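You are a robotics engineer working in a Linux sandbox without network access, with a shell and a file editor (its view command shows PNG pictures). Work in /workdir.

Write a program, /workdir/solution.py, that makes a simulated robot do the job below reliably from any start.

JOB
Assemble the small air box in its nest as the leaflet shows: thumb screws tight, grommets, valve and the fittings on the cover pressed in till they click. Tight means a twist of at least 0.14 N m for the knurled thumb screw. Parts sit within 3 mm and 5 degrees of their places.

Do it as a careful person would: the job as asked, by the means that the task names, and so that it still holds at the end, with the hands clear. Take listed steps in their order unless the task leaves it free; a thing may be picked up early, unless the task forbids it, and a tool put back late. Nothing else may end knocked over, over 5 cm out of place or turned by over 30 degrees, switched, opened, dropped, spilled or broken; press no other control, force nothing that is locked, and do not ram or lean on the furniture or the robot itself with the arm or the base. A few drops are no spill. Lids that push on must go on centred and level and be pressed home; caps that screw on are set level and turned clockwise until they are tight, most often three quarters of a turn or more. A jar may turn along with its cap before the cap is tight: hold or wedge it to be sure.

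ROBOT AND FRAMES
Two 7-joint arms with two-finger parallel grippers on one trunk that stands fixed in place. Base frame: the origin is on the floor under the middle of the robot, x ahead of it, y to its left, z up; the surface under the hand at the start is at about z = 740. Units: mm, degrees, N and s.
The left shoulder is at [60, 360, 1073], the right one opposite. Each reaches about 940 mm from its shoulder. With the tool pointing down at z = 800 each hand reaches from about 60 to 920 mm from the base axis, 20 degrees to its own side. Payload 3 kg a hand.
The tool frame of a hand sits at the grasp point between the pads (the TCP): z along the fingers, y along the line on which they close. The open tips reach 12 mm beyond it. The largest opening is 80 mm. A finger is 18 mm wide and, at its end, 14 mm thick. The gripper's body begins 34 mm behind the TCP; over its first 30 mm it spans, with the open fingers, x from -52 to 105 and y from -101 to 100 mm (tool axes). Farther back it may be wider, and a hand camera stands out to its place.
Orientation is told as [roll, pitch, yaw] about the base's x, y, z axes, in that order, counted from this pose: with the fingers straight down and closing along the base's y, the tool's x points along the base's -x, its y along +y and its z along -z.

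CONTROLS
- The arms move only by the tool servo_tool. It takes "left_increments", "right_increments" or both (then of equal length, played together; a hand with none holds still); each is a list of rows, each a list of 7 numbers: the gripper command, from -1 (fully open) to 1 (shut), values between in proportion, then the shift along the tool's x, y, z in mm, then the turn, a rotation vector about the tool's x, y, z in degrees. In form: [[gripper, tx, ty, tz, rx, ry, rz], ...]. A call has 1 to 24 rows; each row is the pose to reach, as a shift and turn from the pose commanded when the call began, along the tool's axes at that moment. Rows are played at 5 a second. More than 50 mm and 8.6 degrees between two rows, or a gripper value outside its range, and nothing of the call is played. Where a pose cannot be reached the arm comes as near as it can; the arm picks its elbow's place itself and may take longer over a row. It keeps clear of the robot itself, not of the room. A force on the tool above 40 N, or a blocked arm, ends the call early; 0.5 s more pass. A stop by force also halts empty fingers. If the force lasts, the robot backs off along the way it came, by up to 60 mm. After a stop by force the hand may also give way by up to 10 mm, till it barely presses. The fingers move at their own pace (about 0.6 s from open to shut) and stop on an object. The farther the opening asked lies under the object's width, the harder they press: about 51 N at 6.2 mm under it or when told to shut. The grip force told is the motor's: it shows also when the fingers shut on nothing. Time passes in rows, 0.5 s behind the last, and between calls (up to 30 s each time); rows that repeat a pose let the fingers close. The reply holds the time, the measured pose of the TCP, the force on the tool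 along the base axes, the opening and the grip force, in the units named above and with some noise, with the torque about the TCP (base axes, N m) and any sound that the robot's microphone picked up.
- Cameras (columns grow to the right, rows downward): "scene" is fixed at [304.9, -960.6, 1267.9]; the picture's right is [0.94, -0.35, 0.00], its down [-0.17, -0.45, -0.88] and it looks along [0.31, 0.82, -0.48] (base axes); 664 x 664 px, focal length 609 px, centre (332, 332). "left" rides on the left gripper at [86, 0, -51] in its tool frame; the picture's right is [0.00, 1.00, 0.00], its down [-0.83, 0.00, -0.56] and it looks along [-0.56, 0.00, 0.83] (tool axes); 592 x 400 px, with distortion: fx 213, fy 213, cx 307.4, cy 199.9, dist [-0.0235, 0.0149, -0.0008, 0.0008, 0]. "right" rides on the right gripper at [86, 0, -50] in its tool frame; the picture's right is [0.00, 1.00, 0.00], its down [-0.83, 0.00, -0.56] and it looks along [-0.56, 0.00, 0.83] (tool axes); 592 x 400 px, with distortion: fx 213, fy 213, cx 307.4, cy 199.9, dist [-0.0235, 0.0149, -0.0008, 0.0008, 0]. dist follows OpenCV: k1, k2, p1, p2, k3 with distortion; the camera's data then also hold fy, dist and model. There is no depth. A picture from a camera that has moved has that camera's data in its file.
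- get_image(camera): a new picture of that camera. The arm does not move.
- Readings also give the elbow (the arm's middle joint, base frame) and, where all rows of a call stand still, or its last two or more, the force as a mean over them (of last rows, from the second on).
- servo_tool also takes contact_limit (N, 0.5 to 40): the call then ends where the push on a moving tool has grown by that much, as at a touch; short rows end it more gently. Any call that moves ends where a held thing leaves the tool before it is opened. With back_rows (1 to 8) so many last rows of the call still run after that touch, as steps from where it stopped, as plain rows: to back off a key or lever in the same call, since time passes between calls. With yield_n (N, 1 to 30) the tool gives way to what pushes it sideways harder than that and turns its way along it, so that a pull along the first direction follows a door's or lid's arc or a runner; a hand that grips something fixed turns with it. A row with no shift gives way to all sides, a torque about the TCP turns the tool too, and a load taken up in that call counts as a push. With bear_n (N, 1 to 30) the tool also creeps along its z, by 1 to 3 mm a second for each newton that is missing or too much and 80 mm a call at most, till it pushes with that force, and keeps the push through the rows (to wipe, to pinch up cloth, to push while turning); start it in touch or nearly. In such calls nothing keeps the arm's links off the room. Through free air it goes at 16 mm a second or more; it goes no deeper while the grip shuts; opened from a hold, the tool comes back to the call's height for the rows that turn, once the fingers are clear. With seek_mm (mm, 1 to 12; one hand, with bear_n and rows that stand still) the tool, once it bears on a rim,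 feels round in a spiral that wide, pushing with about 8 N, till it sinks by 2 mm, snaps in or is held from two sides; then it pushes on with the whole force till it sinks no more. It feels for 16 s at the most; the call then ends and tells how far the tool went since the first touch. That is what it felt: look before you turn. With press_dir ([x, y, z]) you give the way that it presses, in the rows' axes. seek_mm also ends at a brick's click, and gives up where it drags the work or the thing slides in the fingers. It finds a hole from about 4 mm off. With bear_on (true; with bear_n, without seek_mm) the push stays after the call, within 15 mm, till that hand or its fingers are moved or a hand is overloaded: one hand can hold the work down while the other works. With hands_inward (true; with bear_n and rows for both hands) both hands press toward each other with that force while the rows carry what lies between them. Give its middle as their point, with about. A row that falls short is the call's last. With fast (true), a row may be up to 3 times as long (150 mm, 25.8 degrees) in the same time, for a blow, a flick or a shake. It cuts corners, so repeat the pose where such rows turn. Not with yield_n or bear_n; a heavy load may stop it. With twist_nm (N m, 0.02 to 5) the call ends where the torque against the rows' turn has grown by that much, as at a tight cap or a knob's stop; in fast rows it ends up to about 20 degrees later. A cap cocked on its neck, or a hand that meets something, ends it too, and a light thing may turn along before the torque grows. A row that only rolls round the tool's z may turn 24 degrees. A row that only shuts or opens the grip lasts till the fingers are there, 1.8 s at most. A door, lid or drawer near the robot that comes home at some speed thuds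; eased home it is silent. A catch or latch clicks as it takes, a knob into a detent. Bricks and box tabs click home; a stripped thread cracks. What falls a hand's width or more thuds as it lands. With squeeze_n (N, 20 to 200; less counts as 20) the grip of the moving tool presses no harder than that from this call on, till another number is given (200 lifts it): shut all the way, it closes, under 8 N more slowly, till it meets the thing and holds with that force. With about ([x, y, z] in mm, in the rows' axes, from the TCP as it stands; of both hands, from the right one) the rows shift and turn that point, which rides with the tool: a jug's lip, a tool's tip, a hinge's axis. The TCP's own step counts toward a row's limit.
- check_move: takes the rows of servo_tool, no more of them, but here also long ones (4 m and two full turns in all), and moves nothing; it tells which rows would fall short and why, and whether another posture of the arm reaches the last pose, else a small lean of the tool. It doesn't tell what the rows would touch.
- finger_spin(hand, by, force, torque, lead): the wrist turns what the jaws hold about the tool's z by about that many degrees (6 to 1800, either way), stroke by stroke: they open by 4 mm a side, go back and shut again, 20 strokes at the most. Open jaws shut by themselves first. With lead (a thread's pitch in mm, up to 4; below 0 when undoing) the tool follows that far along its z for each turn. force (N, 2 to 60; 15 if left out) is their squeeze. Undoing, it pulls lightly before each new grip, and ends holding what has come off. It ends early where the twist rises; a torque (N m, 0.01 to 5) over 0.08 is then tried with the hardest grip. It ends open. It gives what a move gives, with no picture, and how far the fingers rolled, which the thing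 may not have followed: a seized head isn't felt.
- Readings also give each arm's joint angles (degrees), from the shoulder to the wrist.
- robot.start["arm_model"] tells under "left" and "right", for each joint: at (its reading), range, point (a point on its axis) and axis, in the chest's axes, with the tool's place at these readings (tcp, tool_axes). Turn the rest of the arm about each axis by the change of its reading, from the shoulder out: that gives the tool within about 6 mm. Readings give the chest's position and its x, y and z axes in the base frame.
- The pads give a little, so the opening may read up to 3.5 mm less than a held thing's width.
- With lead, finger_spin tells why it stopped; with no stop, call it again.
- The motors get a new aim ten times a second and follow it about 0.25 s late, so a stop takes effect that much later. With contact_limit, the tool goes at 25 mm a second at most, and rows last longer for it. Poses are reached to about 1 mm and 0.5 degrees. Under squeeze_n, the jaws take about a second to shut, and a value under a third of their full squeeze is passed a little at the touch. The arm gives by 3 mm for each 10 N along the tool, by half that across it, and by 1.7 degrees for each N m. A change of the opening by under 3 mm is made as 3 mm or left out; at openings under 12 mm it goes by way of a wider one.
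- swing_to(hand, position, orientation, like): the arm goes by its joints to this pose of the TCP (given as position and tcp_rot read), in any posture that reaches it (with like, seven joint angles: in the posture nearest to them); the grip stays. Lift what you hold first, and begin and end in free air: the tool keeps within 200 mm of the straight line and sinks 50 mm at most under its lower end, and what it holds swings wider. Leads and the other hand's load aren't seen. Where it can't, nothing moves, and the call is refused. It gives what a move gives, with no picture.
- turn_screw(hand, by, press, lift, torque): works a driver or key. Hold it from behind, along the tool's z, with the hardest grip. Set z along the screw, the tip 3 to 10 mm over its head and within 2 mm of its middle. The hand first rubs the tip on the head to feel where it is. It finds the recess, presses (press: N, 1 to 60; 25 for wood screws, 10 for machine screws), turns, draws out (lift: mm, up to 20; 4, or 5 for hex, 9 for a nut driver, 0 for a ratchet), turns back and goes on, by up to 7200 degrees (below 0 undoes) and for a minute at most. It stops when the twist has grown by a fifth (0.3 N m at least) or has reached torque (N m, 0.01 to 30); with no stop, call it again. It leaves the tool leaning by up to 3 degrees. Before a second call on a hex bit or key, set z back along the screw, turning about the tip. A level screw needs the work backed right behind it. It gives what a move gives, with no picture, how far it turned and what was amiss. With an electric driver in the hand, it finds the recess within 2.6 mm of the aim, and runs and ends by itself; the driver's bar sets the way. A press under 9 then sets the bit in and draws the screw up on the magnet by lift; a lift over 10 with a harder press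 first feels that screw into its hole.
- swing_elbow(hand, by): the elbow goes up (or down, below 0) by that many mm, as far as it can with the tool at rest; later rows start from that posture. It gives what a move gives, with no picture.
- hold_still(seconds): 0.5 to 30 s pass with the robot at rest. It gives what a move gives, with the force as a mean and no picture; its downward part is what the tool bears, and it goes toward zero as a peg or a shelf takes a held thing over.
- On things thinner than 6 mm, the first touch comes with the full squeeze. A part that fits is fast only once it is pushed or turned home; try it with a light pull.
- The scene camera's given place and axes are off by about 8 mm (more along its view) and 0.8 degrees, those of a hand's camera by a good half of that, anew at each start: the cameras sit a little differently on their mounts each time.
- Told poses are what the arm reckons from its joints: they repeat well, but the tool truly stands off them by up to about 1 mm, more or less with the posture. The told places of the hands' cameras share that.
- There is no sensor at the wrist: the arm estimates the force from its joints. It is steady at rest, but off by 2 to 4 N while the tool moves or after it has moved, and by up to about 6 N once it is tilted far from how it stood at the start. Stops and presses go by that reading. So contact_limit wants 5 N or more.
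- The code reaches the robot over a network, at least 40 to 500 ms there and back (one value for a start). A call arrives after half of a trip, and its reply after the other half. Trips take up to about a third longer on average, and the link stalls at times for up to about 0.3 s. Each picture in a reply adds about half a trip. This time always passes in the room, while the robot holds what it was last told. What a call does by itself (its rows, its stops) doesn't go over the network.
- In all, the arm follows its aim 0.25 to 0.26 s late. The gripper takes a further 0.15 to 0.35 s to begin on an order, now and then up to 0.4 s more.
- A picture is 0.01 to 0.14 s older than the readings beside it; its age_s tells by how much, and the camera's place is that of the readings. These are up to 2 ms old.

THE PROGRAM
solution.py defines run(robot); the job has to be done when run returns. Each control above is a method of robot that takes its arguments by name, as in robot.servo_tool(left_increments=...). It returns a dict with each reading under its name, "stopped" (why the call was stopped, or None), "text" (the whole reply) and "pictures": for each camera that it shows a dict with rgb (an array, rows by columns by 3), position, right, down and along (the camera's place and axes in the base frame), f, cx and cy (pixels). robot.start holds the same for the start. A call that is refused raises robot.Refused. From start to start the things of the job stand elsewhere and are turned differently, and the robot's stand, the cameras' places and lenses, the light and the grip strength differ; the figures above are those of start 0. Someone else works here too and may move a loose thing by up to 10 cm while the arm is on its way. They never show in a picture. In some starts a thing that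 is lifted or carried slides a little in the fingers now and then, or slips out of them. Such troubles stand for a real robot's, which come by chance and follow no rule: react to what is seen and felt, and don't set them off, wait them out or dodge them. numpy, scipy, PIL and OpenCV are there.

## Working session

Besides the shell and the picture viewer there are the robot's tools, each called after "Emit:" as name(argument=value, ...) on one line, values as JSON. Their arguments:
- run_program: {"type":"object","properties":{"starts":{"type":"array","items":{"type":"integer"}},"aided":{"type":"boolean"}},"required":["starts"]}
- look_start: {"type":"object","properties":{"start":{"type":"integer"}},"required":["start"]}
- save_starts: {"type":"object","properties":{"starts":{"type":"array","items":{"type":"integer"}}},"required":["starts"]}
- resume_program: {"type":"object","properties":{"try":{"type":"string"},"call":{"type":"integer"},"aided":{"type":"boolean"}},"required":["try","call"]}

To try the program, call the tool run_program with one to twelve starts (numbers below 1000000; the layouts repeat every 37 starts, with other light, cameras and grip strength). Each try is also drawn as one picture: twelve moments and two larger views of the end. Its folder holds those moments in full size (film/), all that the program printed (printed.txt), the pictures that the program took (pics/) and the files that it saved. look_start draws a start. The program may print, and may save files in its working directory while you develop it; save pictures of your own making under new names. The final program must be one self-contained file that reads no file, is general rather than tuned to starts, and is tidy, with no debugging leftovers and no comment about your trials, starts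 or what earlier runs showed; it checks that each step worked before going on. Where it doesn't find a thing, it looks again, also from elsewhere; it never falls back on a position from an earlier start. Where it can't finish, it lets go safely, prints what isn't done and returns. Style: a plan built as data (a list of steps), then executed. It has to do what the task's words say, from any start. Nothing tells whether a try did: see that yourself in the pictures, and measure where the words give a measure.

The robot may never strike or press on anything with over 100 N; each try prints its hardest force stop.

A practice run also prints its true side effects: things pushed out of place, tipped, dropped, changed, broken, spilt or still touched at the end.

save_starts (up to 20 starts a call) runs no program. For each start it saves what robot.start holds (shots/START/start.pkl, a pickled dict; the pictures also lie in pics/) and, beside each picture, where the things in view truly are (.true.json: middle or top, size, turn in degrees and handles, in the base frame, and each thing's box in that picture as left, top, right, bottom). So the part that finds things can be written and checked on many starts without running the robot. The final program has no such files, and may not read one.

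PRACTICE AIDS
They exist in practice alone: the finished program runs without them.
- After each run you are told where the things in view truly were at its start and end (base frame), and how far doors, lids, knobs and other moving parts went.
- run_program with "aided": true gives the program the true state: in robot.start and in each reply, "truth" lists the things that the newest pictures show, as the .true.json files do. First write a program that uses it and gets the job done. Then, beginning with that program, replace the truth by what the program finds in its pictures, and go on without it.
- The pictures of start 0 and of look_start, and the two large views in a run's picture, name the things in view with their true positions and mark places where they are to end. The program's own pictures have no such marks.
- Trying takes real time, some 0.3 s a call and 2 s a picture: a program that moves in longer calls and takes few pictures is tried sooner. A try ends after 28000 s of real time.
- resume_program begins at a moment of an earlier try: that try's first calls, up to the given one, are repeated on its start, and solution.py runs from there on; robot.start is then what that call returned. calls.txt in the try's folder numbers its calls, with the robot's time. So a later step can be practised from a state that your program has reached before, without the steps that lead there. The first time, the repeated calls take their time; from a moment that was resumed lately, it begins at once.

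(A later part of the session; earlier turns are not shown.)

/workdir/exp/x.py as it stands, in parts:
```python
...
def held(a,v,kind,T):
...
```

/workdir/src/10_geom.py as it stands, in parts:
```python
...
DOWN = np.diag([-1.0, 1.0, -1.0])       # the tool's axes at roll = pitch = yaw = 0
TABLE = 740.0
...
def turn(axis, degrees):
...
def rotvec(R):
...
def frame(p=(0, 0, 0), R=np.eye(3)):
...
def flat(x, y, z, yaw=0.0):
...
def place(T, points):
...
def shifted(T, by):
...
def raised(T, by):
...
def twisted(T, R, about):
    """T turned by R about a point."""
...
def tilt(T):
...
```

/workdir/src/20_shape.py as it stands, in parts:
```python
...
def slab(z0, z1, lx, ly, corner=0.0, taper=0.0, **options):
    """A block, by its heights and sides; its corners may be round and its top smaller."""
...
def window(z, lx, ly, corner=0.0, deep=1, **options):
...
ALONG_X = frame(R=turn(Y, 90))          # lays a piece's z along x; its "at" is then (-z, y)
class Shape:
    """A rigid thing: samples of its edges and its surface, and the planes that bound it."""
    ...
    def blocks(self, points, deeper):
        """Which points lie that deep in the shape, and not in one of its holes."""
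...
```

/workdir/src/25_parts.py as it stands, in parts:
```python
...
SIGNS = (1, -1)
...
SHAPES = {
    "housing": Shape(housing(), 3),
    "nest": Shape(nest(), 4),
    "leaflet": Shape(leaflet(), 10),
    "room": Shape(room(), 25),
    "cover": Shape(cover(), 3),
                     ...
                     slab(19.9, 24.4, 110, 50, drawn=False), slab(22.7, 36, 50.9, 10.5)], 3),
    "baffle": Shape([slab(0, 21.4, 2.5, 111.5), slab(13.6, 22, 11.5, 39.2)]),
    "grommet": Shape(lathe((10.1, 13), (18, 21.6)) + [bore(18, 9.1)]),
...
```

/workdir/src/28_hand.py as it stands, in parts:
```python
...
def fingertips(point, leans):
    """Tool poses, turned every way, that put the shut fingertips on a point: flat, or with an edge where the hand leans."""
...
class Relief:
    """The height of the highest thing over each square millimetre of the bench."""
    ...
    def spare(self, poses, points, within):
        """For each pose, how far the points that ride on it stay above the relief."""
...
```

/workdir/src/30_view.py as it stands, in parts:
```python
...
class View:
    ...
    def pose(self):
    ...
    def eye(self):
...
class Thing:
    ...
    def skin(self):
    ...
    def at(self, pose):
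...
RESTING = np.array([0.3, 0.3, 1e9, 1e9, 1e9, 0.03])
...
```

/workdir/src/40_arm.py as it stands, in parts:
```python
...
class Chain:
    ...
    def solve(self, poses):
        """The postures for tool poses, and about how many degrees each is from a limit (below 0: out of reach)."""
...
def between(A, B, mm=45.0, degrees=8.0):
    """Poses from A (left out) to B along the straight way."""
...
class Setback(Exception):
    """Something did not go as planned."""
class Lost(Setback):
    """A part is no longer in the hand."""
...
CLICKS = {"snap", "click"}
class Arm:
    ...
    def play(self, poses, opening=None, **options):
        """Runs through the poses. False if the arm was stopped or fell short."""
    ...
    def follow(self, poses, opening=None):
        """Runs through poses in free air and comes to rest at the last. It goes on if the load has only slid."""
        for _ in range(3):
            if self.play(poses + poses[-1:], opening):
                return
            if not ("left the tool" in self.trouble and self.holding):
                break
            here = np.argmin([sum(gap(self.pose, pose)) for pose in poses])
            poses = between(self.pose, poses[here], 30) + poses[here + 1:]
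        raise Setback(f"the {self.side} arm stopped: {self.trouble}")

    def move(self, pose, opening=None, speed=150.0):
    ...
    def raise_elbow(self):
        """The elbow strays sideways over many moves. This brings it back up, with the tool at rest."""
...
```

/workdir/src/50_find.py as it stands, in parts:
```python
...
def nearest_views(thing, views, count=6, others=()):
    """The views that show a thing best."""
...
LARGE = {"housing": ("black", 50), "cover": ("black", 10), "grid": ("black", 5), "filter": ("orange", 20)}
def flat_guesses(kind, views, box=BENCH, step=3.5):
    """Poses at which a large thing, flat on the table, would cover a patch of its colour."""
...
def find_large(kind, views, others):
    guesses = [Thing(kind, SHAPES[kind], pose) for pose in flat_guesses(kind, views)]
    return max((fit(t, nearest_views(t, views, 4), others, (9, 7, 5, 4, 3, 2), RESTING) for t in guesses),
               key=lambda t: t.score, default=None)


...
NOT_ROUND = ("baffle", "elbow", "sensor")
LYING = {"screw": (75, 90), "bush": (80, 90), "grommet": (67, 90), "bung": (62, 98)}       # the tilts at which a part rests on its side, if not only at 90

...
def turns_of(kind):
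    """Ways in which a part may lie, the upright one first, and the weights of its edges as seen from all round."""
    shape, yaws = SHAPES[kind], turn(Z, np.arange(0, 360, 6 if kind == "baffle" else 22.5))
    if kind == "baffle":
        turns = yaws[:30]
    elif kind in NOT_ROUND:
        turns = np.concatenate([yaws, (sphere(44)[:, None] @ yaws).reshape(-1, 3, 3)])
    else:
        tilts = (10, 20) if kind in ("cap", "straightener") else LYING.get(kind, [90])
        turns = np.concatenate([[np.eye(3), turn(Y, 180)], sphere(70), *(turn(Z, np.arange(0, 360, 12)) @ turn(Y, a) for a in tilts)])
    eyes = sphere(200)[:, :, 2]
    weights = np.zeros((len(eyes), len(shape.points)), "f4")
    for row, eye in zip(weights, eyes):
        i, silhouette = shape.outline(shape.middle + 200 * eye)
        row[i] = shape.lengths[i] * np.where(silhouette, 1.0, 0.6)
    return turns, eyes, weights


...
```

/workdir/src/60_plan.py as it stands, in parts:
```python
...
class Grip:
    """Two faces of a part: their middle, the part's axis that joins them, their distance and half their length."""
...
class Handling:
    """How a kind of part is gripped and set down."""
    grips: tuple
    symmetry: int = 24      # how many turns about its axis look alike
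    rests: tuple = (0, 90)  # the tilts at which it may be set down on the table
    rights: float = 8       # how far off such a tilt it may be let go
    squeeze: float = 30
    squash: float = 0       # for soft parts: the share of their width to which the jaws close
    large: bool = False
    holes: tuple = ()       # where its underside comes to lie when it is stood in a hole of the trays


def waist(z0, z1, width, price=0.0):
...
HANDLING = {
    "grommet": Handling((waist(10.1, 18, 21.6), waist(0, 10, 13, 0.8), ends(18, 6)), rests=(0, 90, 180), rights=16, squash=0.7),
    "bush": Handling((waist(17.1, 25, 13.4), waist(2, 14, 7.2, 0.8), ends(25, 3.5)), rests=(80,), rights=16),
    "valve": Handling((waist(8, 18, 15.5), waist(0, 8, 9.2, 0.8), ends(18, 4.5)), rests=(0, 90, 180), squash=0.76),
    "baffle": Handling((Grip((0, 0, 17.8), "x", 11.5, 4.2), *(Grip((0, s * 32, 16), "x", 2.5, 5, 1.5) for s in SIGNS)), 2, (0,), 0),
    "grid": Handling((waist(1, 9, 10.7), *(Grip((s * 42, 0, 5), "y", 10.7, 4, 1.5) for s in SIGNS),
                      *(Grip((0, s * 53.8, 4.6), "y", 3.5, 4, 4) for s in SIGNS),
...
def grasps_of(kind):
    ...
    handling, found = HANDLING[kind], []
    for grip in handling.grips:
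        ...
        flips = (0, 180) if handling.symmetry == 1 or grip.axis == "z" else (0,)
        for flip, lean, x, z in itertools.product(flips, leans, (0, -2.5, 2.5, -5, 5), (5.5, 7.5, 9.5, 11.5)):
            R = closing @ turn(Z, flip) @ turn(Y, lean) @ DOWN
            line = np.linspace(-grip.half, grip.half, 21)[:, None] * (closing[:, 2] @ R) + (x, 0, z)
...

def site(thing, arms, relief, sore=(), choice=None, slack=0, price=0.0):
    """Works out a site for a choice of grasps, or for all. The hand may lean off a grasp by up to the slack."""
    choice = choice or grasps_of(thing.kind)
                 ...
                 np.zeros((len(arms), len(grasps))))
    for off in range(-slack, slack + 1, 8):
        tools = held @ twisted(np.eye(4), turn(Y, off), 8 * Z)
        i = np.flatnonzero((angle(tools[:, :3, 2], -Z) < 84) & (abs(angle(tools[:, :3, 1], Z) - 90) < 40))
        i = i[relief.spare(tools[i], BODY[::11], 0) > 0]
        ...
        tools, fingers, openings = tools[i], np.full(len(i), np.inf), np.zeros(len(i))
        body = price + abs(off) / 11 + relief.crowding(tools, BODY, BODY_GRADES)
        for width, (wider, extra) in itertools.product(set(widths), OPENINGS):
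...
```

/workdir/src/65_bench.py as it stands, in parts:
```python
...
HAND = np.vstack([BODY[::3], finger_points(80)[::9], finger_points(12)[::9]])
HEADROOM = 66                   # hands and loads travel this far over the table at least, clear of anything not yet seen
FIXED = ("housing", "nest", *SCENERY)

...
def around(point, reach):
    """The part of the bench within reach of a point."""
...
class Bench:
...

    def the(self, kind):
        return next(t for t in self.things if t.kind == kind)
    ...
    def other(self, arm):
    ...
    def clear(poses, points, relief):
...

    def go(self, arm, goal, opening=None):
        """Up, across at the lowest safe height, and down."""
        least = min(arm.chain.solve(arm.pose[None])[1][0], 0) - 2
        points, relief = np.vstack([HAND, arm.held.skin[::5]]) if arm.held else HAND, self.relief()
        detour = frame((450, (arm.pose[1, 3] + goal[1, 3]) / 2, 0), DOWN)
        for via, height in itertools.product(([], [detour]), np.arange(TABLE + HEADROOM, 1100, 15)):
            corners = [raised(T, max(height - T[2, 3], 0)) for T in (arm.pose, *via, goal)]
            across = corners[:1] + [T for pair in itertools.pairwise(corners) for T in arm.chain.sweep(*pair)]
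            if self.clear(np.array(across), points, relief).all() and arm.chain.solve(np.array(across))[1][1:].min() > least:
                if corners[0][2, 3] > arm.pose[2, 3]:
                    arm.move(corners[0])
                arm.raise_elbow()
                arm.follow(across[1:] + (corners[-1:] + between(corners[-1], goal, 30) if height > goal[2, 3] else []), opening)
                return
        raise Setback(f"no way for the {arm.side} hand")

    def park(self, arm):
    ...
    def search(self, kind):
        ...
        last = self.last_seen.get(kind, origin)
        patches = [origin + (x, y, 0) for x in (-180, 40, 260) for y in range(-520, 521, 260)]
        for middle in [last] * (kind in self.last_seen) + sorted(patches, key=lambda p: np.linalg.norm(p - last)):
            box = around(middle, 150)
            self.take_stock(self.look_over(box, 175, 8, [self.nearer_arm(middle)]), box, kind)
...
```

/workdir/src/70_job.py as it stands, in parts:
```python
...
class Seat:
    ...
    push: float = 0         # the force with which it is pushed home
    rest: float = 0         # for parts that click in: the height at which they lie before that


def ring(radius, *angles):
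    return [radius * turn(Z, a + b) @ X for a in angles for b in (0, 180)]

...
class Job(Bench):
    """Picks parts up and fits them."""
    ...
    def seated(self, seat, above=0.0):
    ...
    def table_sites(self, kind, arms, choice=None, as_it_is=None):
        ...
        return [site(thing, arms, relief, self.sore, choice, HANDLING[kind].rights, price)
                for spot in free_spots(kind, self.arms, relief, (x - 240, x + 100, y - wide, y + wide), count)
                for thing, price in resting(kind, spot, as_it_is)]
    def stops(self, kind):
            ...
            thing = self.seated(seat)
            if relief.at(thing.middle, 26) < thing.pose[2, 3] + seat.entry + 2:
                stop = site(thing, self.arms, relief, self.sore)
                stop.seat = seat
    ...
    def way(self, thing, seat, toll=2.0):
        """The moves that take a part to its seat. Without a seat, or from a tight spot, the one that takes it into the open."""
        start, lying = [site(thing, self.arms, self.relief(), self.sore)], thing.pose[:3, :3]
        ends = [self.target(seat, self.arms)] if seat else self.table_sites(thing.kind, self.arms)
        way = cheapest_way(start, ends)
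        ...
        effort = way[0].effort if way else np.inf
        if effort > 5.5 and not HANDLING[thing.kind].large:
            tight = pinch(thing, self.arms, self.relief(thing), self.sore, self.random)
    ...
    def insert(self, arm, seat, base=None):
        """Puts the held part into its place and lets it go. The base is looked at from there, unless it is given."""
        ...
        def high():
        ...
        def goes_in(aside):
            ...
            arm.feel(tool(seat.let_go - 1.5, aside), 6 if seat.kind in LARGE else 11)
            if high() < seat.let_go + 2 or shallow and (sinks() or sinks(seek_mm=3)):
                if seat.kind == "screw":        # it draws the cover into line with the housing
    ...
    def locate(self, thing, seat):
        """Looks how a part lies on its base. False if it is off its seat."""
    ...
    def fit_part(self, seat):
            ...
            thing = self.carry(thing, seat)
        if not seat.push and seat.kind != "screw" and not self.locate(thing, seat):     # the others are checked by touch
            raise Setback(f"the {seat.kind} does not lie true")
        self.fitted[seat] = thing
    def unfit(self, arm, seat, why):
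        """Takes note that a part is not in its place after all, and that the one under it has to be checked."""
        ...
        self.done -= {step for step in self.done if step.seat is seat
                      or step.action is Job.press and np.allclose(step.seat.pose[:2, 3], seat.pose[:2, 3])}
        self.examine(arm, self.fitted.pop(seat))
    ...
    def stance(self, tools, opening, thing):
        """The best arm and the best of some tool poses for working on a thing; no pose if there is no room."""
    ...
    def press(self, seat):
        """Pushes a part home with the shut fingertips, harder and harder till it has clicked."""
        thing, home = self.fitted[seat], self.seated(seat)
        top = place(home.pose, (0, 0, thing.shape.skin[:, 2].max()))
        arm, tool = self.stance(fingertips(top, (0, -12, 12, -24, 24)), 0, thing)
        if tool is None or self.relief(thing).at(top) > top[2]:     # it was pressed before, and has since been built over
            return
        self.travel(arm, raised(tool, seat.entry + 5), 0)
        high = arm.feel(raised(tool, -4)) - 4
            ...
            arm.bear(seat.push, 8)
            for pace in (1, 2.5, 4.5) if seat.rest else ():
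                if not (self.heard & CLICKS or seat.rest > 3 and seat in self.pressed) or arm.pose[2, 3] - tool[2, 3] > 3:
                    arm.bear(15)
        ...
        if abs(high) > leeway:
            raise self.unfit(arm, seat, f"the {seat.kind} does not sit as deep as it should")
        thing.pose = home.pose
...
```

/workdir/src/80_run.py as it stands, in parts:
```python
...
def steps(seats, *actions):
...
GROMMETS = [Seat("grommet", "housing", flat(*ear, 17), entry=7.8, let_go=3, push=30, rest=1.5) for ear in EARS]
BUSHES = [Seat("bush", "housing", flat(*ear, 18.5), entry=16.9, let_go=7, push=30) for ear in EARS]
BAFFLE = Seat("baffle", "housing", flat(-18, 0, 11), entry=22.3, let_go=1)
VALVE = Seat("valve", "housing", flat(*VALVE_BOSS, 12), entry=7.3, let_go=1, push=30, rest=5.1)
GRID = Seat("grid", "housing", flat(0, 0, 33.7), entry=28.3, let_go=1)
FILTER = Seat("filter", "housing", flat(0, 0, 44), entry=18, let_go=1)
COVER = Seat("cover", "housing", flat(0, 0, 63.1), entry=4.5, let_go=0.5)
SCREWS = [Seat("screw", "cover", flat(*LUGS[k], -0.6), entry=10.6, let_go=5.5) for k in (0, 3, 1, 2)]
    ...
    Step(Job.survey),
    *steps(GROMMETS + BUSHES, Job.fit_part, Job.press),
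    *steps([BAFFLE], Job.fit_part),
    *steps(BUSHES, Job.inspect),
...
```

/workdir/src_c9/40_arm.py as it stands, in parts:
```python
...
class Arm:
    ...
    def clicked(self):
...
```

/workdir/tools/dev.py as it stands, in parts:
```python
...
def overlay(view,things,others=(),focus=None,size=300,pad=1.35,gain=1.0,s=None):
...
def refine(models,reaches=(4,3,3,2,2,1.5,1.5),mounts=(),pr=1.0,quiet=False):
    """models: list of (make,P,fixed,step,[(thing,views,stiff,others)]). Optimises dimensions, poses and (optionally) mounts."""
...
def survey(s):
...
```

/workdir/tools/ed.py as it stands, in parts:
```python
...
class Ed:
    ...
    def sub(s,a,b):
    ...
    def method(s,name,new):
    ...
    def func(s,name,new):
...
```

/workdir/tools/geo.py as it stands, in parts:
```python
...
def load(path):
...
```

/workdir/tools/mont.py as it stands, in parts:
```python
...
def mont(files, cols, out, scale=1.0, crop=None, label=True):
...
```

```bash
cd /workdir; cat tools/dev.py; cat tools/ov.py; cat tools/small.py | head -50; sed -n 1,25p tools/pin.py
```

```text
import sys,pickle,glob,time,re; sys.path.insert(0,'/workdir/tools')
from mont import mont
for _f in sorted(glob.glob('/workdir/'+__import__('os').environ.get('SRC','src')+'/[1-8]*.py')): exec(compile(open(_f).read(),_f,'exec'))
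np.set_printoptions(precision=2,suppress=True,linewidth=170)
def load_views(path,mounts=None):
    mounts=mounts or {'left':Rig(),'right':Rig()}; out=[]
    for d in pickle.load(open(path,'rb')):
        v=View(d,mounts[d['side']],frame(d['p'],d['Rt']),d['w']); v.tag=d['tag']; v.side=d['side']; v.raw=d; out.append(v)
    return out,mounts
def overlay(view,things,others=(),focus=None,size=300,pad=1.35,gain=1.0,s=None):
    t=focus or things[0]; uv=view.project(t.skin); uv=uv.clip([0,0],view.rgb.shape[1::-1]); c=(uv.min(0)+uv.max(0))/2; h=max(np.ptp(uv,axis=0).max()/2*pad,12)
    if s: c=np.array(view.rgb.shape[1::-1])/2; k=s; sz=(int(2*c[0]*s),int(2*c[1]*s))
    else: k=size/2/h; sz=(size,size)
    M=np.array([[k,0,sz[0]/2-k*c[0]],[0,k,sz[1]/2-k*c[1]]])
    im=cv2.warpAffine((255*(view.rgb[...,::-1]/255.)**(1/gain)).astype('u1'),M,sz,flags=cv2.INTER_CUBIC)
    for t in things:
        i,w=seen_edges(t,view,[o for o in list(others)+list(things) if o is not t])
        for p in view.project(place(t.pose,t.shape.points[i]))@M[:,:2].T+M[:,2]:
            cv2.circle(im,tuple(np.round(p*8).astype(int)),7,(255,0,255) if t.kind in('elbow',) else (0,255,0),-1,cv2.LINE_AA,3)
    return im
def near_views(t,views,k=8,dmax=260):
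    l=[(np.linalg.norm(v.eye-t.middle),n) for n,v in enumerate(views) if v.shows(t.skin[::7]).mean()>(0.8 if t.shape.radius<45 else 0.4)]
    return [views[n] for d,n in sorted(l)[:k] if d<dmax]
class D:
    def __init__(s,d): s.__dict__.update(d)
def refine(models,reaches=(4,3,3,2,2,1.5,1.5),mounts=(),pr=1.0,quiet=False):
    """models: list of (make,P,fixed,step,[(thing,views,stiff,others)]). Optimises dimensions, poses and (optionally) mounts."""
    from scipy.spatial import cKDTree
    for reach in reaches:
        prior=[]; blocks=[]
        for make,P,fixed,step,inst in models:
            keys=[k for k in P if k not in fixed]
            raw=lambda P:np.vstack([p.edges(step) for p in make(D(P)) if p.drawn])
            sh=Shape(make(D(P)),step); r0=raw(P); idx=cKDTree(r0[:,:12]).query(np.c_[sh.points,sh.tangents,sh.face1,sh.face2])[1]; dP=[]
            for k in keys:
                for e in (1e-5,-1e-5):
                    r=raw({**P,k:P[k]+e})
                    if len(r)==len(r0): break
                dP.append((r[idx,:3]-r0[idx,:3])/e if len(r)==len(r0) else 0*sh.points)
            dP=np.stack(dP,-1) if keys else np.zeros((len(idx),3,0))
            k0=len(prior); prior+=[pr]*len(keys); ii=[]
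            for t,vs,s,o in inst: t.shape=sh; ii.append(len(prior)); prior+=list(s)
            blocks.append((keys,dP,k0,ii))
        m0=len(prior); prior+=([.5]*3+[20.]*3)*len(mounts); prior=np.array(prior); rows=[]
        for (make,P,fixed,step,inst),(keys,dP,k0,ii) in zip(models,blocks):
            for (t,vs,_,oth),n in zip(inst,ii):
                for v in vs:
                    i,w=seen_edges(t,v,oth)
                    if len(i)<6: continue
                    pts,sl,off,st=match_edges(t,v,i,reach); J=np.zeros((len(i),len(prior)),'f4'); J[:,n:n+6]=motion_rows(pts,sl,t.middle)
                    J[:,k0:k0+len(keys)]=np.einsum('ni,nik->nk',sl@t.pose[:3,:3],dP[i])
                    for j,m in enumerate(mounts):
                        if v.mount is m: J[:,m0+6*j:m0+6*j+6]=-motion_rows(place(inverse(v.pose),pts),sl@v.pose[:3,:3],0)
                    rows.append((J,off,w*st))
        J,off,w=map(np.concatenate,zip(*rows)); x=robust_solve(J,off,w,max(.7*reach,1),prior)
        for (make,P,fixed,step,inst),(keys,dP,k0,ii) in zip(models,blocks):
            for (t,_,_,_),n in zip(inst,ii): t.pose=nudged(t.pose,x[n:n+6],t.middle)
            for k,d in zip(keys,x[k0:]): P[k]+=d
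        for j,m in enumerate(mounts): m[:]=m@nudged(np.eye(4),x[m0+6*j:m0+6*j+6],np.zeros(3))
    for make,P,fixed,step,inst in models:
        sh=Shape(make(D(P)),step)
        for t,vs,s,o in inst: t.shape=sh; t.score=fit(t,vs,o,(1.5,),s).score
        if quiet: continue
        print(inst[0][0].kind,' '.join(f'{k}={v:.1f}' for k,v in P.items()))
        for t,_,_,_ in inst: print('   ',t.pose[:3,3],'mid',t.middle,'yaw %.1f tilt %.1f score %.2f'%(heading(t.pose),tilt(t.pose),t.score))
    for m in mounts: print('mount',m[:3,3],rotvec(m[:3,:3]))
    print('median off %.2f'%np.median(abs(off[w>0.3])))
def mk(kind,make,P,pose,step=1.5): return Thing(kind,Shape(make(D(P)),step),pose)
def survey_path(s):
    return sorted(p[:-9]+'views.pkl' for p in glob.glob(f'/workdir/runs/*_start{s}/start.pkl'))[0]
def truth_of(V):
    out=[]
    for v in V:
        t=v.raw.get('truth') or []; t=t['things'] if isinstance(t,dict) else t
        for x in t:
            if not any(o['name']==x['name'] and np.linalg.norm(np.subtract(o['centre'],x['centre']))<4 for o in out): out.append(x)
    return out
def mosaic(V,z=740,s=0.6,box=(250,1080,-720,720)):
    xs=np.arange(box[1],box[0],-1/s); ys=np.arange(box[3],box[2],-1/s); P=np.stack([*np.meshgrid(xs,ys,indexing='ij'),np.full((len(xs),len(ys)),z)],-1)
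    im=np.zeros(P.shape,'u1'); best=np.full(P.shape[:2],1e9)
    for v in V:
        uv=v.project(P).astype('f4'); d=np.where((cv2.remap(v.free,uv,None,0)>0)&((P-v.eye)@v.pose[:3,2]>20),np.linalg.norm(P-v.eye,axis=-1),1e9); m=d<best; best[m]=d[m]; im[m]=cv2.remap(v.rgb,uv,None,1)[m][:,::-1]
    return im
def survey(s):
    M,W=pickle.load(open(f'/workdir/v/large{s}.pkl','rb')); V,M=load_views(survey_path(s),{k:rig_of(m) for k,m in M.items()})
    return V,M,[Thing(k,SHAPES[k],T,1) for k,T in W for k in [k.replace('trays','nest')]]

def rig_of(m):
    r=Rig()
    if isinstance(m,tuple): r.mount,r.offset=m
    else: r.mount=m
    return r
import sys; sys.path.insert(0,'/workdir/tools')
from dev import *
kinds=sys.argv[1].split(','); ims=[]
for s in map(int,sys.argv[2:]):
    V,M,W=survey(s); F=[Thing(k,SHAPES[k],T,sc) for k,T,sc in pickle.load(open(f'v/small{s}.pkl','rb'))]
    for t in F:
        if t.kind in kinds:
            for v in nearest_views(t,V,1,W):
                im=overlay(v,[t],W,size=150,pad=1.6,gain=1.3); cv2.putText(im,f'{s} {t.score:.2f} t{tilt(t.pose):.0f}',(2,12),0,0.45,(0,255,255),1); ims.append(im)
mont(ims,10,'v/b.png',1)
import sys,os; sys.path.insert(0,'/workdir/tools')
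from dev import *
by=pickle.load(open('v/truth_all.pkl','rb')); TAG=os.environ.get('TAG','new')
KIND={'water baffle':'baffle','brass bush':'bush','flow straightener':'straightener','mounting grommet':'grommet','knurled thumb screw':'screw','drain valve':'valve','blanking bung':'bung','air temperature sensor':'sensor','breather elbow':'elbow'}
WANT={**{k:1 for k in SMALL},'grommet':3,'bush':3,'screw':4}
np.set_printoptions(precision=0)
for s in map(int,sys.argv[1:]):
    V,M,W=survey(s); W+=[Thing('room',SHAPES['room'],W[0].pose),find_leaflet(V,W[0].pose)]; t0=time.process_time()
    H=W[0].pose[:3,3]; F=find_small(WANT,V,W,(H[0]-290,H[0]+380,H[1]-590,H[1]+500)); out=[]
    for n,k in KIND.items():
        for s2,t in by[n]:
            if s2!=s: continue
            c=[f for f in F if f.kind==k]; f=min(c,key=lambda f:np.linalg.norm(f.middle-t['centre']),default=None)
            d=np.linalg.norm(f.middle-t['centre']) if f else 99
            if d>8: out.append(f"MISS {k}{t['centre']}t{t['tilt']}")
            elif d>4 or abs(tilt(f.pose)-t['tilt'])>12: out.append(f"off {k}{t['centre']} d{d:.0f} t{tilt(f.pose):.0f}/{t['tilt']} {f.score:.2f}")
    for k in WANT:
        if sum(f.kind==k for f in F)<WANT[k]: out.append('short '+k)
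    print(s,'%.0fs'%(time.process_time()-t0),'min %.2f mean %.3f'%(min(f.score for f in F),np.mean([f.score for f in F])),*[f'{f.kind}{place(inverse(W[0].pose),f.middle)}{f.score:.2f}' for f in F if f.score<.38],'|',' | '.join(out),flush=True)
    pickle.dump([(t.kind,t.pose,t.score) for t in F],open(f'v/small_{TAG}{s}.pkl','wb'))
import sys; sys.path.insert(0,'/workdir/tools')
from looks import *
def world(s):
    W=[Thing(k,SHAPES[k],T,1) for k,T in pickle.load(open(f'/workdir/v/large{s}.pkl','rb'))[1]]; W+=[Thing('room',SHAPES['room'],W[0].pose),Thing('leaflet',SHAPES['leaflet'],pickle.load(open(f'/workdir/v/leaf{s}.pkl','rb')))]; W+=[Thing(k,SHAPES[k],T,sc) for k,T,sc in pickle.load(open(f'/workdir/v/small{s}.pkl','rb'))]
    return fake_job(pickle.load(open(survey_path(s)[:-9]+'start.pkl','rb')),W)
if __name__=='__main__':
  for a in sys.argv[1:]:
    s,x,y=map(int,a.split(',')); j=world(s); p=place(j.things[0].pose,(x,y,10)); t=min(j.loose(),key=lambda t:np.linalg.norm(t.middle-p)); out=[]
    st=site(t,j.arms,j.relief()); t0=time.process_time()
    for seed in range(2):
        r=pinch(t,j.arms,j.relief(t),[],np.random.default_rng(seed)); T=r.tools[0,0]
        h=pad_contacts(place(inverse(T),t.skin)[None])[2][0]
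        out.append(f'{r.prices.min():.1f} (hold {h:.1f}) {dT(T)} w{r.grasps[1][0]:.0f}/{r.openings[0,0]:.0f}')
    print(a,t.kind,'t%.0f'%tilt(t.pose),'std %.1f'%(st.prices+st.grasps[2]).min(),out,'%.1fs'%((time.process_time()-t0)/2),flush=True)
```

```bash
cd /workdir; export OMP_NUM_THREADS=1 OPENBLAS_NUM_THREADS=1; cat > /tmp/bf.py <<'E'
import sys; sys.path.insert(0,'/workdir/tools')
from dev import *
ims=[]
for s in (0,2,5,7,9,16):
    V,M,W=survey(s); F=[Thing(k,SHAPES[k],T,sc) for k,T,sc in pickle.load(open(f'v/small_new{s}.pkl','rb'))]
    for t in F:
        if t.kind=='baffle':
            for v in nearest_views(t,V,3,W):
                im=overlay(v,[],W,focus=t,size=240,pad=1.2); cv2.putText(im,f'{s} {t.score:.2f}',(2,12),0,0.45,(0,255,255),1); ims.append(im)
mont(ims,6,'v/b.png',1)
E
python3 /tmp/bf.py
```

```text
(no output)
```

View /workdir/v/b.png

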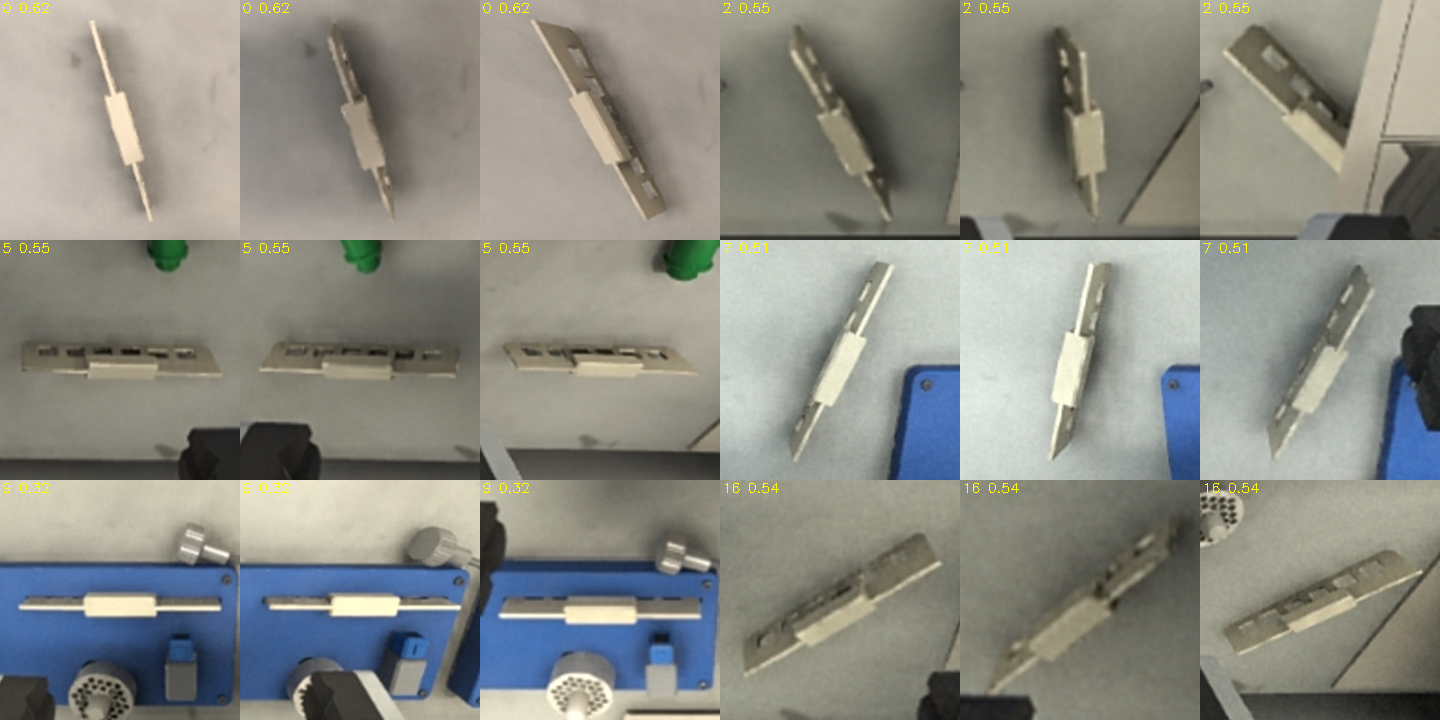

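```bash
cd /workdir; export OMP_NUM_THREADS=1 OPENBLAS_NUM_THREADS=1; cat > /tmp/bf2.py <<'E'
import sys; sys.path.insert(0,'/workdir/tools')
from dev import *
def make(d):
    return [slab(0,d.h,d.t,d.l),slab(d.z0,d.z1,d.tw,d.tl)]+[window(d.t/2,d.wh,d.ww,at=(-d.wz,d.p*(k-2.5)),T=flat(0,0,0,f)@ALONG_X) for k in range(6) for f in (0,180)]
P=dict(h=21.4,t=2.5,l=111.5,z0=13.6,z1=22,tw=11.5,tl=39.2,wh=5,ww=9,wz=7,p=16)
inst=[]
for s in (0,2,5,7,16,3,1,22):
    V,M,W=survey(s); F=[Thing(k,SHAPES[k],T,sc) for k,T,sc in pickle.load(open(f'v/small_new{s}.pkl','rb'))]
    for t in F:
        if t.kind=='baffle' and t.pose[2,3]<741.5: inst.append((t,nearest_views(t,V,6,W),RESTING,W))
refine([(make,P,('t',),2.0,inst)],(3,3,2,2,1.5,1.5))
ims=[overlay(v,[t],W,size=300,pad=1.1) for t,vs,_,W in inst[:4] for v in vs[:4]]
mont(ims[:12],4,'v/b.png',1)
E
python3 /tmp/bf2.py
```

```text
baffle h=22.2 t=2.5 l=111.7 z0=14.5 z1=21.2 tw=12.1 tl=39.5 wh=7.7 ww=10.9 wz=8.3 p=15.9
    [ 625.34 -568.12  740.  ] mid [ 625.34 -568.12  751.08] yaw 105.8 tilt 0.0 score 0.57
    [ 903.96 -227.18  740.  ] mid [ 903.96 -227.18  751.08] yaw 112.9 tilt 0.0 score 0.36
    [ 924.41 -330.76  740.  ] mid [ 924.41 -330.76  751.08] yaw -1.0 tilt 0.0 score 0.49
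    [ 673.57 -508.34  740.  ] mid [ 673.57 -508.34  751.08] yaw 69.0 tilt 0.0 score 0.52
    [ 925.21 -171.51  740.  ] mid [ 925.21 -171.51  751.08] yaw 43.8 tilt 0.0 score 0.46
    [ 746.99 -131.85  741.11] mid [ 746.99 -131.85  752.19] yaw -0.2 tilt 0.0 score 0.60
median off 0.39
```

View /workdir/v/b.png

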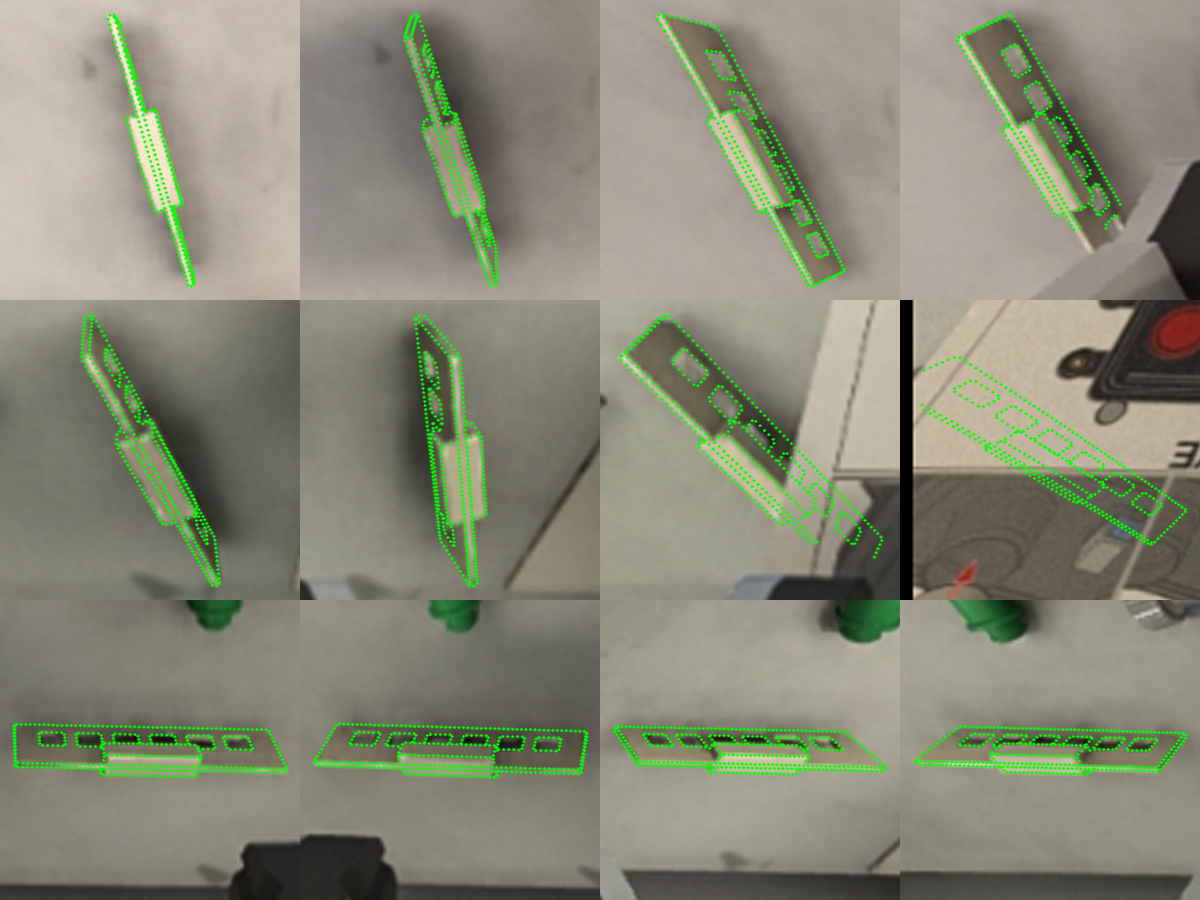

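```bash
cd /workdir; cp -r src src_c13; cat > /tmp/e1.py <<'E'
import sys; sys.path.insert(0,'/workdir/tools')
from ed import Ed
with Ed('src/25_parts.py') as e:
    e.sub('''    "baffle": Shape([slab(0, 21.4, 2.5, 111.5), slab(13.6, 22, 11.5, 39.2)]),''',
'''    "baffle": Shape([slab(0, 21.7, 2.5, 111.6), slab(14, 22, 11.8, 39.4)]
                    + [window(1.25, 7.6, 10.7, at=(-8.2, 15.9 * k - 39.75), T=flat(0, 0, 0, side) @ ALONG_X)
                       for k in range(6) for side in (0, 180)]),''')
with Ed('src/40_arm.py') as e:
    e.method('sweep','''
    def sweep(self, A, B, via=(), step=45):
        """Poses from A (left out) to B by way of some points, with the wrist's joints turning evenly."""
        (a, b), corners = self.solve(np.array([A, B]))[0], np.array([A[:3, 3], *via, B[:3, 3]])
        marks = np.cumsum([0, *np.linalg.norm(np.diff(corners, axis=0), axis=1)])
        for count in itertools.count(int(marks[-1] / step) + 1):
            t = np.linspace(0, 1, count + 1)
            bearing, dip, twist, bend, roll = (a + (b - a) * t[:, None]).T
            R = turn(Z, bearing) @ turn(Y, 90 + dip) @ turn(Z, twist) @ turn(Y, bend) @ turn(Z, roll)
            if np.linalg.norm(rotvec(R[1:] @ np.swapaxes(R[:-1], 1, 2)), axis=1).max() < 8 and abs(b - a).max() < 10 * count:
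                return list(frame(np.column_stack([np.interp(t * marks[-1], marks, c) for c in corners.T]), R)[1:])
''')
    e.sub('''            if self.play(poses + poses[-1:], opening):
                return
            if not ("left the tool" in self.trouble and self.holding):
                break
''','''            arrived = self.play(poses + poses[-1:], opening)
            if self.held and not self.holding:
                raise Lost(f"the {self.held.kind} has slipped from the hand")
            if arrived:
                return
            if "left the tool" not in self.trouble:
                break
''')
with Ed('src/50_find.py') as e:
    e.sub('''    guesses = [Thing(kind, SHAPES[kind], pose) for pose in flat_guesses(kind, views)]
''','''    guesses = [Thing(kind, SHAPES[kind], pose) for pose in flat_guesses(kind, views)
               if all(np.linalg.norm((t.middle - pose[:3, 3])[:2]) > 80 for t in others if t.kind in LARGE)]
''')
    e.sub('''LYING = {"screw": (75, 90), "bush": (80, 90), "grommet": (67, 90), "bung": (62, 98)}       # the tilts at which a part rests on its side, if not only at 90''',
'''# The tilts at which a part rests on its side, if not only at 90.
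LYING = {"screw": (75, 90), "bush": (80, 90), "grommet": (67, 90), "bung": (62, 98), "baffle": (72, 90)}''')
    e.sub('''        turns = yaws[:30]
''','''        turns = np.concatenate([yaws[:30], *(yaws @ turn(Y, a) for a in LYING[kind])])
''')
with Ed('src/60_plan.py') as e:
    e.sub('''    holes: tuple = ()       # where its underside comes to lie when it is stood in a hole of the trays
''','''    holes: tuple = ()       # where its underside comes to lie when it is stood in a hole of the trays
    rolls: tuple = (0,)     # by how much the jaws may be askew as they close, so that the part tips into line
''')
    e.sub('''    "baffle": Handling((Grip((0, 0, 17.8), "x", 11.5, 4.2), *(Grip((0, s * 32, 16), "x", 2.5, 5, 1.5) for s in SIGNS)), 2, (0,), 0),
''','''    "baffle": Handling((Grip((0, 0, 18), "x", 11.8, 4), *(Grip((0, s * 32, 16), "x", 2.5, 5, 1.5) for s in SIGNS),
                        *(Grip((s * 4.6, 0, 18), "y", 39.4, 4, 2) for s in SIGNS)),
                       2, (0,), 0, holes=((231.8, 137.1, 2),), rolls=(0, -9, 9, -18, 18, -27, 27)),
''')
    e.sub('''        for flip, lean, x, z in itertools.product(flips, leans, (0, -2.5, 2.5, -5, 5), (5.5, 7.5, 9.5, 11.5)):
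''','''        offsets = (0, -2.5, 2.5, -5, 5) + (-7.5, 7.5) * (kind == "baffle")
        for flip, lean, x, z in itertools.product(flips, leans, offsets, (5.5, 7.5, 9.5, 11.5)):
''')
    e.sub('''def site(thing, arms, relief, sore=(), choice=None, slack=0, price=0.0):
    """Works out a site for a choice of grasps, or for all. The hand may lean off a grasp by up to the slack."""''',
'''def site(thing, arms, relief, sore=(), choice=None, slack=0, price=0.0, rolls=(0,)):
    """Works out a site for a choice of grasps, or for all. The hand may lean off a grasp by up to the slack, and roll."""''')
    e.sub('''    for off in range(-slack, slack + 1, 8):
        tools = held @ twisted(np.eye(4), turn(Y, off), 8 * Z)
''','''    for off, roll in itertools.product(range(-slack, slack + 1, 8), rolls):
        tools = held @ twisted(np.eye(4), turn(Y, off) @ turn(X, roll), 8 * Z)
''')
    e.sub('''        body = price + abs(off) / 11 + relief''','''        body = price + abs(off) / 11 + abs(roll) / 11 + relief''')
with Ed('src/65_bench.py') as e:
    e.sub('''HEADROOM = 66                   # hands and loads travel this far over the table at least, clear of anything not yet seen
''','''HEADROOM = 66                   # an empty hand travels this far over the table at least, clear of anything not yet seen
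LOW = 24                        # a load travels this far over the bare table
ROUNDABOUTS = ([], [(-215, -135)], [(215, -135)], [(-215, -135), (150, -135)], [(215, -135), (-150, -135)],
               [(-215, 65)], [(215, 65)], [(0, -150)])      # points by way of which it may go, in the housing's frame
''')
    e.func('around','')
    e.sub('''    def the(self, kind):''','''    def around(self, point, reach):
        """The part of the table within reach of a point."""
        x, y = self.the("housing").pose[:2, 3]
        return max(point[0] - reach, x - 348), min(point[0] + reach, x + 430), max(point[1] - reach, y - 735), min(point[1] + reach, y + 735)

    def the(self, kind):''')
    e.sub('''    def go(self, arm, goal, opening=None):
        """Up, across at the lowest safe height, and down."""
        least = min(arm.chain.solve(arm.pose[None])[1][0], 0) - 2
        points, relief = np.vstack([HAND, arm.held.skin[::5]]) if arm.held else HAND, self.relief()
        detour = frame((450, (arm.pose[1, 3] + goal[1, 3]) / 2, 0), DOWN)
        for via, height in itertools.product(([], [detour]), np.arange(TABLE + HEADROOM, 1100, 15)):
            corners = [raised(T, max(height - T[2, 3], 0)) for T in (arm.pose, *via, goal)]
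            across = corners[:1] + [T for pair in itertools.pairwise(corners) for T in arm.chain.sweep(*pair)]
            if self.clear(np.array(across), points, relief).all() and arm.chain.solve(np.array(across))[1][1:].min() > least:
                if corners[0][2, 3] > arm.pose[2, 3]:
                    arm.move(corners[0])
                arm.raise_elbow()
                arm.follow(across[1:] + (corners[-1:] + between(corners[-1], goal, 30) if height > goal[2, 3] else []), opening)
                return
        raise Setback(f"no way for the {arm.side} hand")
''','''    def high_ways(self, arm, goal, points, relief):
        """Ways from over the hand to over a goal at one height, the lowest first."""
        detour = frame((450, (arm.pose[1, 3] + goal[1, 3]) / 2, 0), DOWN)
        for via, height in itertools.product(([], [detour]), np.arange(TABLE + HEADROOM, 1100, 15)):
            corners = [raised(T, max(height - T[2, 3], 0)) for T in (arm.pose, *via, goal)]
            poses = np.array(corners[:1] + [T for pair in itertools.pairwise(corners) for T in arm.chain.sweep(*pair)])
            if self.clear(poses, points, relief).all():
                yield poses

    def low_ways(self, arm, goal, points, relief):
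        """Slow ways that keep close over the bench, those first on which a load has least far to fall."""
        ways = []
        for via in ROUNDABOUTS:
            via = [place(self.the("housing").pose, (*point, 50)) for point in via]
            poses = np.array([arm.pose] + arm.chain.sweep(arm.pose, goal, via, 20))
            over_table, rows = Relief().spare(poses, points, 0), np.arange(len(poses))
            needed = poses[:, 2, 3] + np.maximum(12 - relief.spare(poses, points, 24), LOW - over_table)
            needed[[0, -1]] = np.maximum(needed, poses[:, 2, 3])[[0, -1]]
            lifts = np.max(needed - 14 * abs(rows - rows[:, None]), 1) - poses[:, 2, 3]
            ways.append((np.sum((over_table + lifts) ** 2), shifted(poses, lifts[:, None] * Z)))
        return [poses for _, poses in sorted(ways, key=lambda way: way[0])]

    def go(self, arm, goal, opening=None):
        """Up, across and down."""
        least = min(arm.chain.solve(arm.pose[None])[1][0], 0) - 2
        room = arm, goal, np.vstack([HAND, arm.held.skin[::5]]) if arm.held else HAND, self.relief()
        for poses in itertools.chain(self.low_ways(*room) if arm.held else (), self.high_ways(*room)):
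            if arm.chain.solve(poses)[1][1:].min() > least:
                if poses[0, 2, 3] > arm.pose[2, 3] + 0.1:
                    arm.move(poses[0])
                arm.raise_elbow()
                down = [poses[-1], *between(poses[-1], goal, 30)] if poses[-1, 2, 3] > goal[2, 3] + 0.1 else []
                return arm.follow([*poses[1:], *down], opening)
        raise Setback(f"no way for the {arm.side} hand")
''')
    e.sub('''for x in (-180, 40, 260)''','''for x in (-200, 30, 260)''')
    e.sub('''            box = around(middle, 150)''','''            box = self.around(middle, 150)''')
with Ed('src/70_job.py') as e:
    e.sub('''(x - 240, x + 100, y - wide, y + wide)''','''(x - 200, x + 100, y - wide, y + wide)''')
    e.sub('''            if relief.at(thing.middle, 26) < thing.pose[2, 3] + seat.entry + 2:
''','''            if relief.at(thing.middle, 26) < thing.pose[2, 3] + seat.entry + 3 and not self.the("nest").shape.blocks(
                    place(seat.pose, thing.shape.skin), 1).any():
''')
    e.sub('''        start, lying = [site(thing, self.arms, self.relief(), self.sore)], thing.pose[:3, :3]
''','''        rolls = HANDLING[thing.kind].rolls if thing.pose[2, 3] < TABLE + 1.2 and tilt(thing.pose) < 8 else (0,)
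        start, lying = [site(thing, self.arms, self.relief(), self.sore, rolls=rolls)], thing.pose[:3, :3]
''')
    e.sub('''        if effort > 5.5 and not HANDLING[thing.kind].large:''','''        if effort > 5.5 and thing.shape.radius < 50:''')
    e.sub('''            if high() < seat.let_go + 2 or shallow''','''            if high() < min(seat.let_go + 2, seat.entry - 2) or shallow''')
    e.sub('''        if not seat.push and seat.kind != "screw" and not self.locate(thing, seat):     # the others are checked by touch
''','''        if thing.shape.radius > 50 and not self.locate(thing, seat):        # the others are checked in later steps
''')
    e.sub('''        """Pushes a part home with the shut fingertips, harder and harder till it has clicked."""
        thing, home = self.fitted[seat], self.seated(seat)
        top = place(home.pose, (0, 0, thing.shape.skin[:, 2].max()))
        arm, tool = self.stance(fingertips(top, (0, -12, 12, -24, 24)), 0, thing)
        if tool is None or self.relief(thing).at(top) > top[2]:     # it was pressed before, and has since been built over
            return
''','''        """Pushes a part home with the shut fingertips, harder and harder till it has clicked. A grommet may bear its bush."""
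        upper = next((other for other in self.fitted if other.kind == "bush" and other.lines_up(seat)), seat)
        thing, home = self.fitted[upper], self.seated(upper)
        top = place(home.pose, (0, 0, thing.shape.skin[:, 2].max()))
        arm, tool = self.stance(fingertips(top, (0, -12, 12, -24, 24)), 0, thing)
        if tool is None or self.relief(thing).at(top) > top[2]:     # it was pressed before, and has since been built over
            return
''')
    e.sub('''            for pace in (1, 2.5, 4.5) if seat.rest else ():
                if not (self.heard & CLICKS or seat.rest > 3 and seat in self.pressed) or''','''            for pace in (1, 2.5, 4.5) if upper.rest else ():
                if not (self.heard & CLICKS or seat.rest > 3 and seat in self.pressed) or''')
    e.sub('''            raise self.unfit(arm, seat, f"the {seat.kind} does not sit as deep as it should")''','''            raise self.unfit(arm, upper, f"the {upper.kind} does not sit as deep as it should")''')
    e.sub('''                      or step.action is Job.press and np.allclose(step.seat.pose[:2, 3], seat.pose[:2, 3])}''','''                      or step.action is Job.press and step.seat.lines_up(seat)}''')
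    e.sub('''    rest: float = 0         # for parts that click in: the height at which they lie before that
''','''    rest: float = 0         # for parts that click in: the height at which they lie before that

    def lines_up(self, other):
        return self.base == other.base and np.allclose(self.pose[:2, 3], other.pose[:2, 3])
''')
with Ed('src/80_run.py') as e:
    e.sub('''entry=16.9, let_go=7, push=30)''','''entry=16.9, let_go=7)''')
    e.sub('''entry=22.3, let_go=1)''','''entry=22.3, let_go=9)''')
    e.sub('''entry=28.3, let_go=1)''','''entry=28.3, let_go=3)''')
    e.sub('''entry=18, let_go=1)''','''entry=18, let_go=3)''')
    e.sub('''entry=4.5, let_go=0.5)''','''entry=4.5, let_go=2.2)''')
    e.sub('''    *steps(GROMMETS + BUSHES, Job.fit_part, Job.press),
''','''    *steps(GROMMETS, Job.fit_part, Job.press),
    *steps(BUSHES, Job.fit_part),
''')
E
python3 /tmp/e1.py && grep -n "around(" src/* tools/*.py | head; grep -n "BENCH" src/*
```

```text
src/65_bench.py:33:    def around(self, point, reach):
src/65_bench.py:230:            box = self.around(middle, 150)
src/50_find.py:15:BENCH = (260, 1040, -680, 680)      # where things may lie: the least and greatest x and y
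src/50_find.py:72:def flat_guesses(kind, views, box=BENCH, step=3.5):
```

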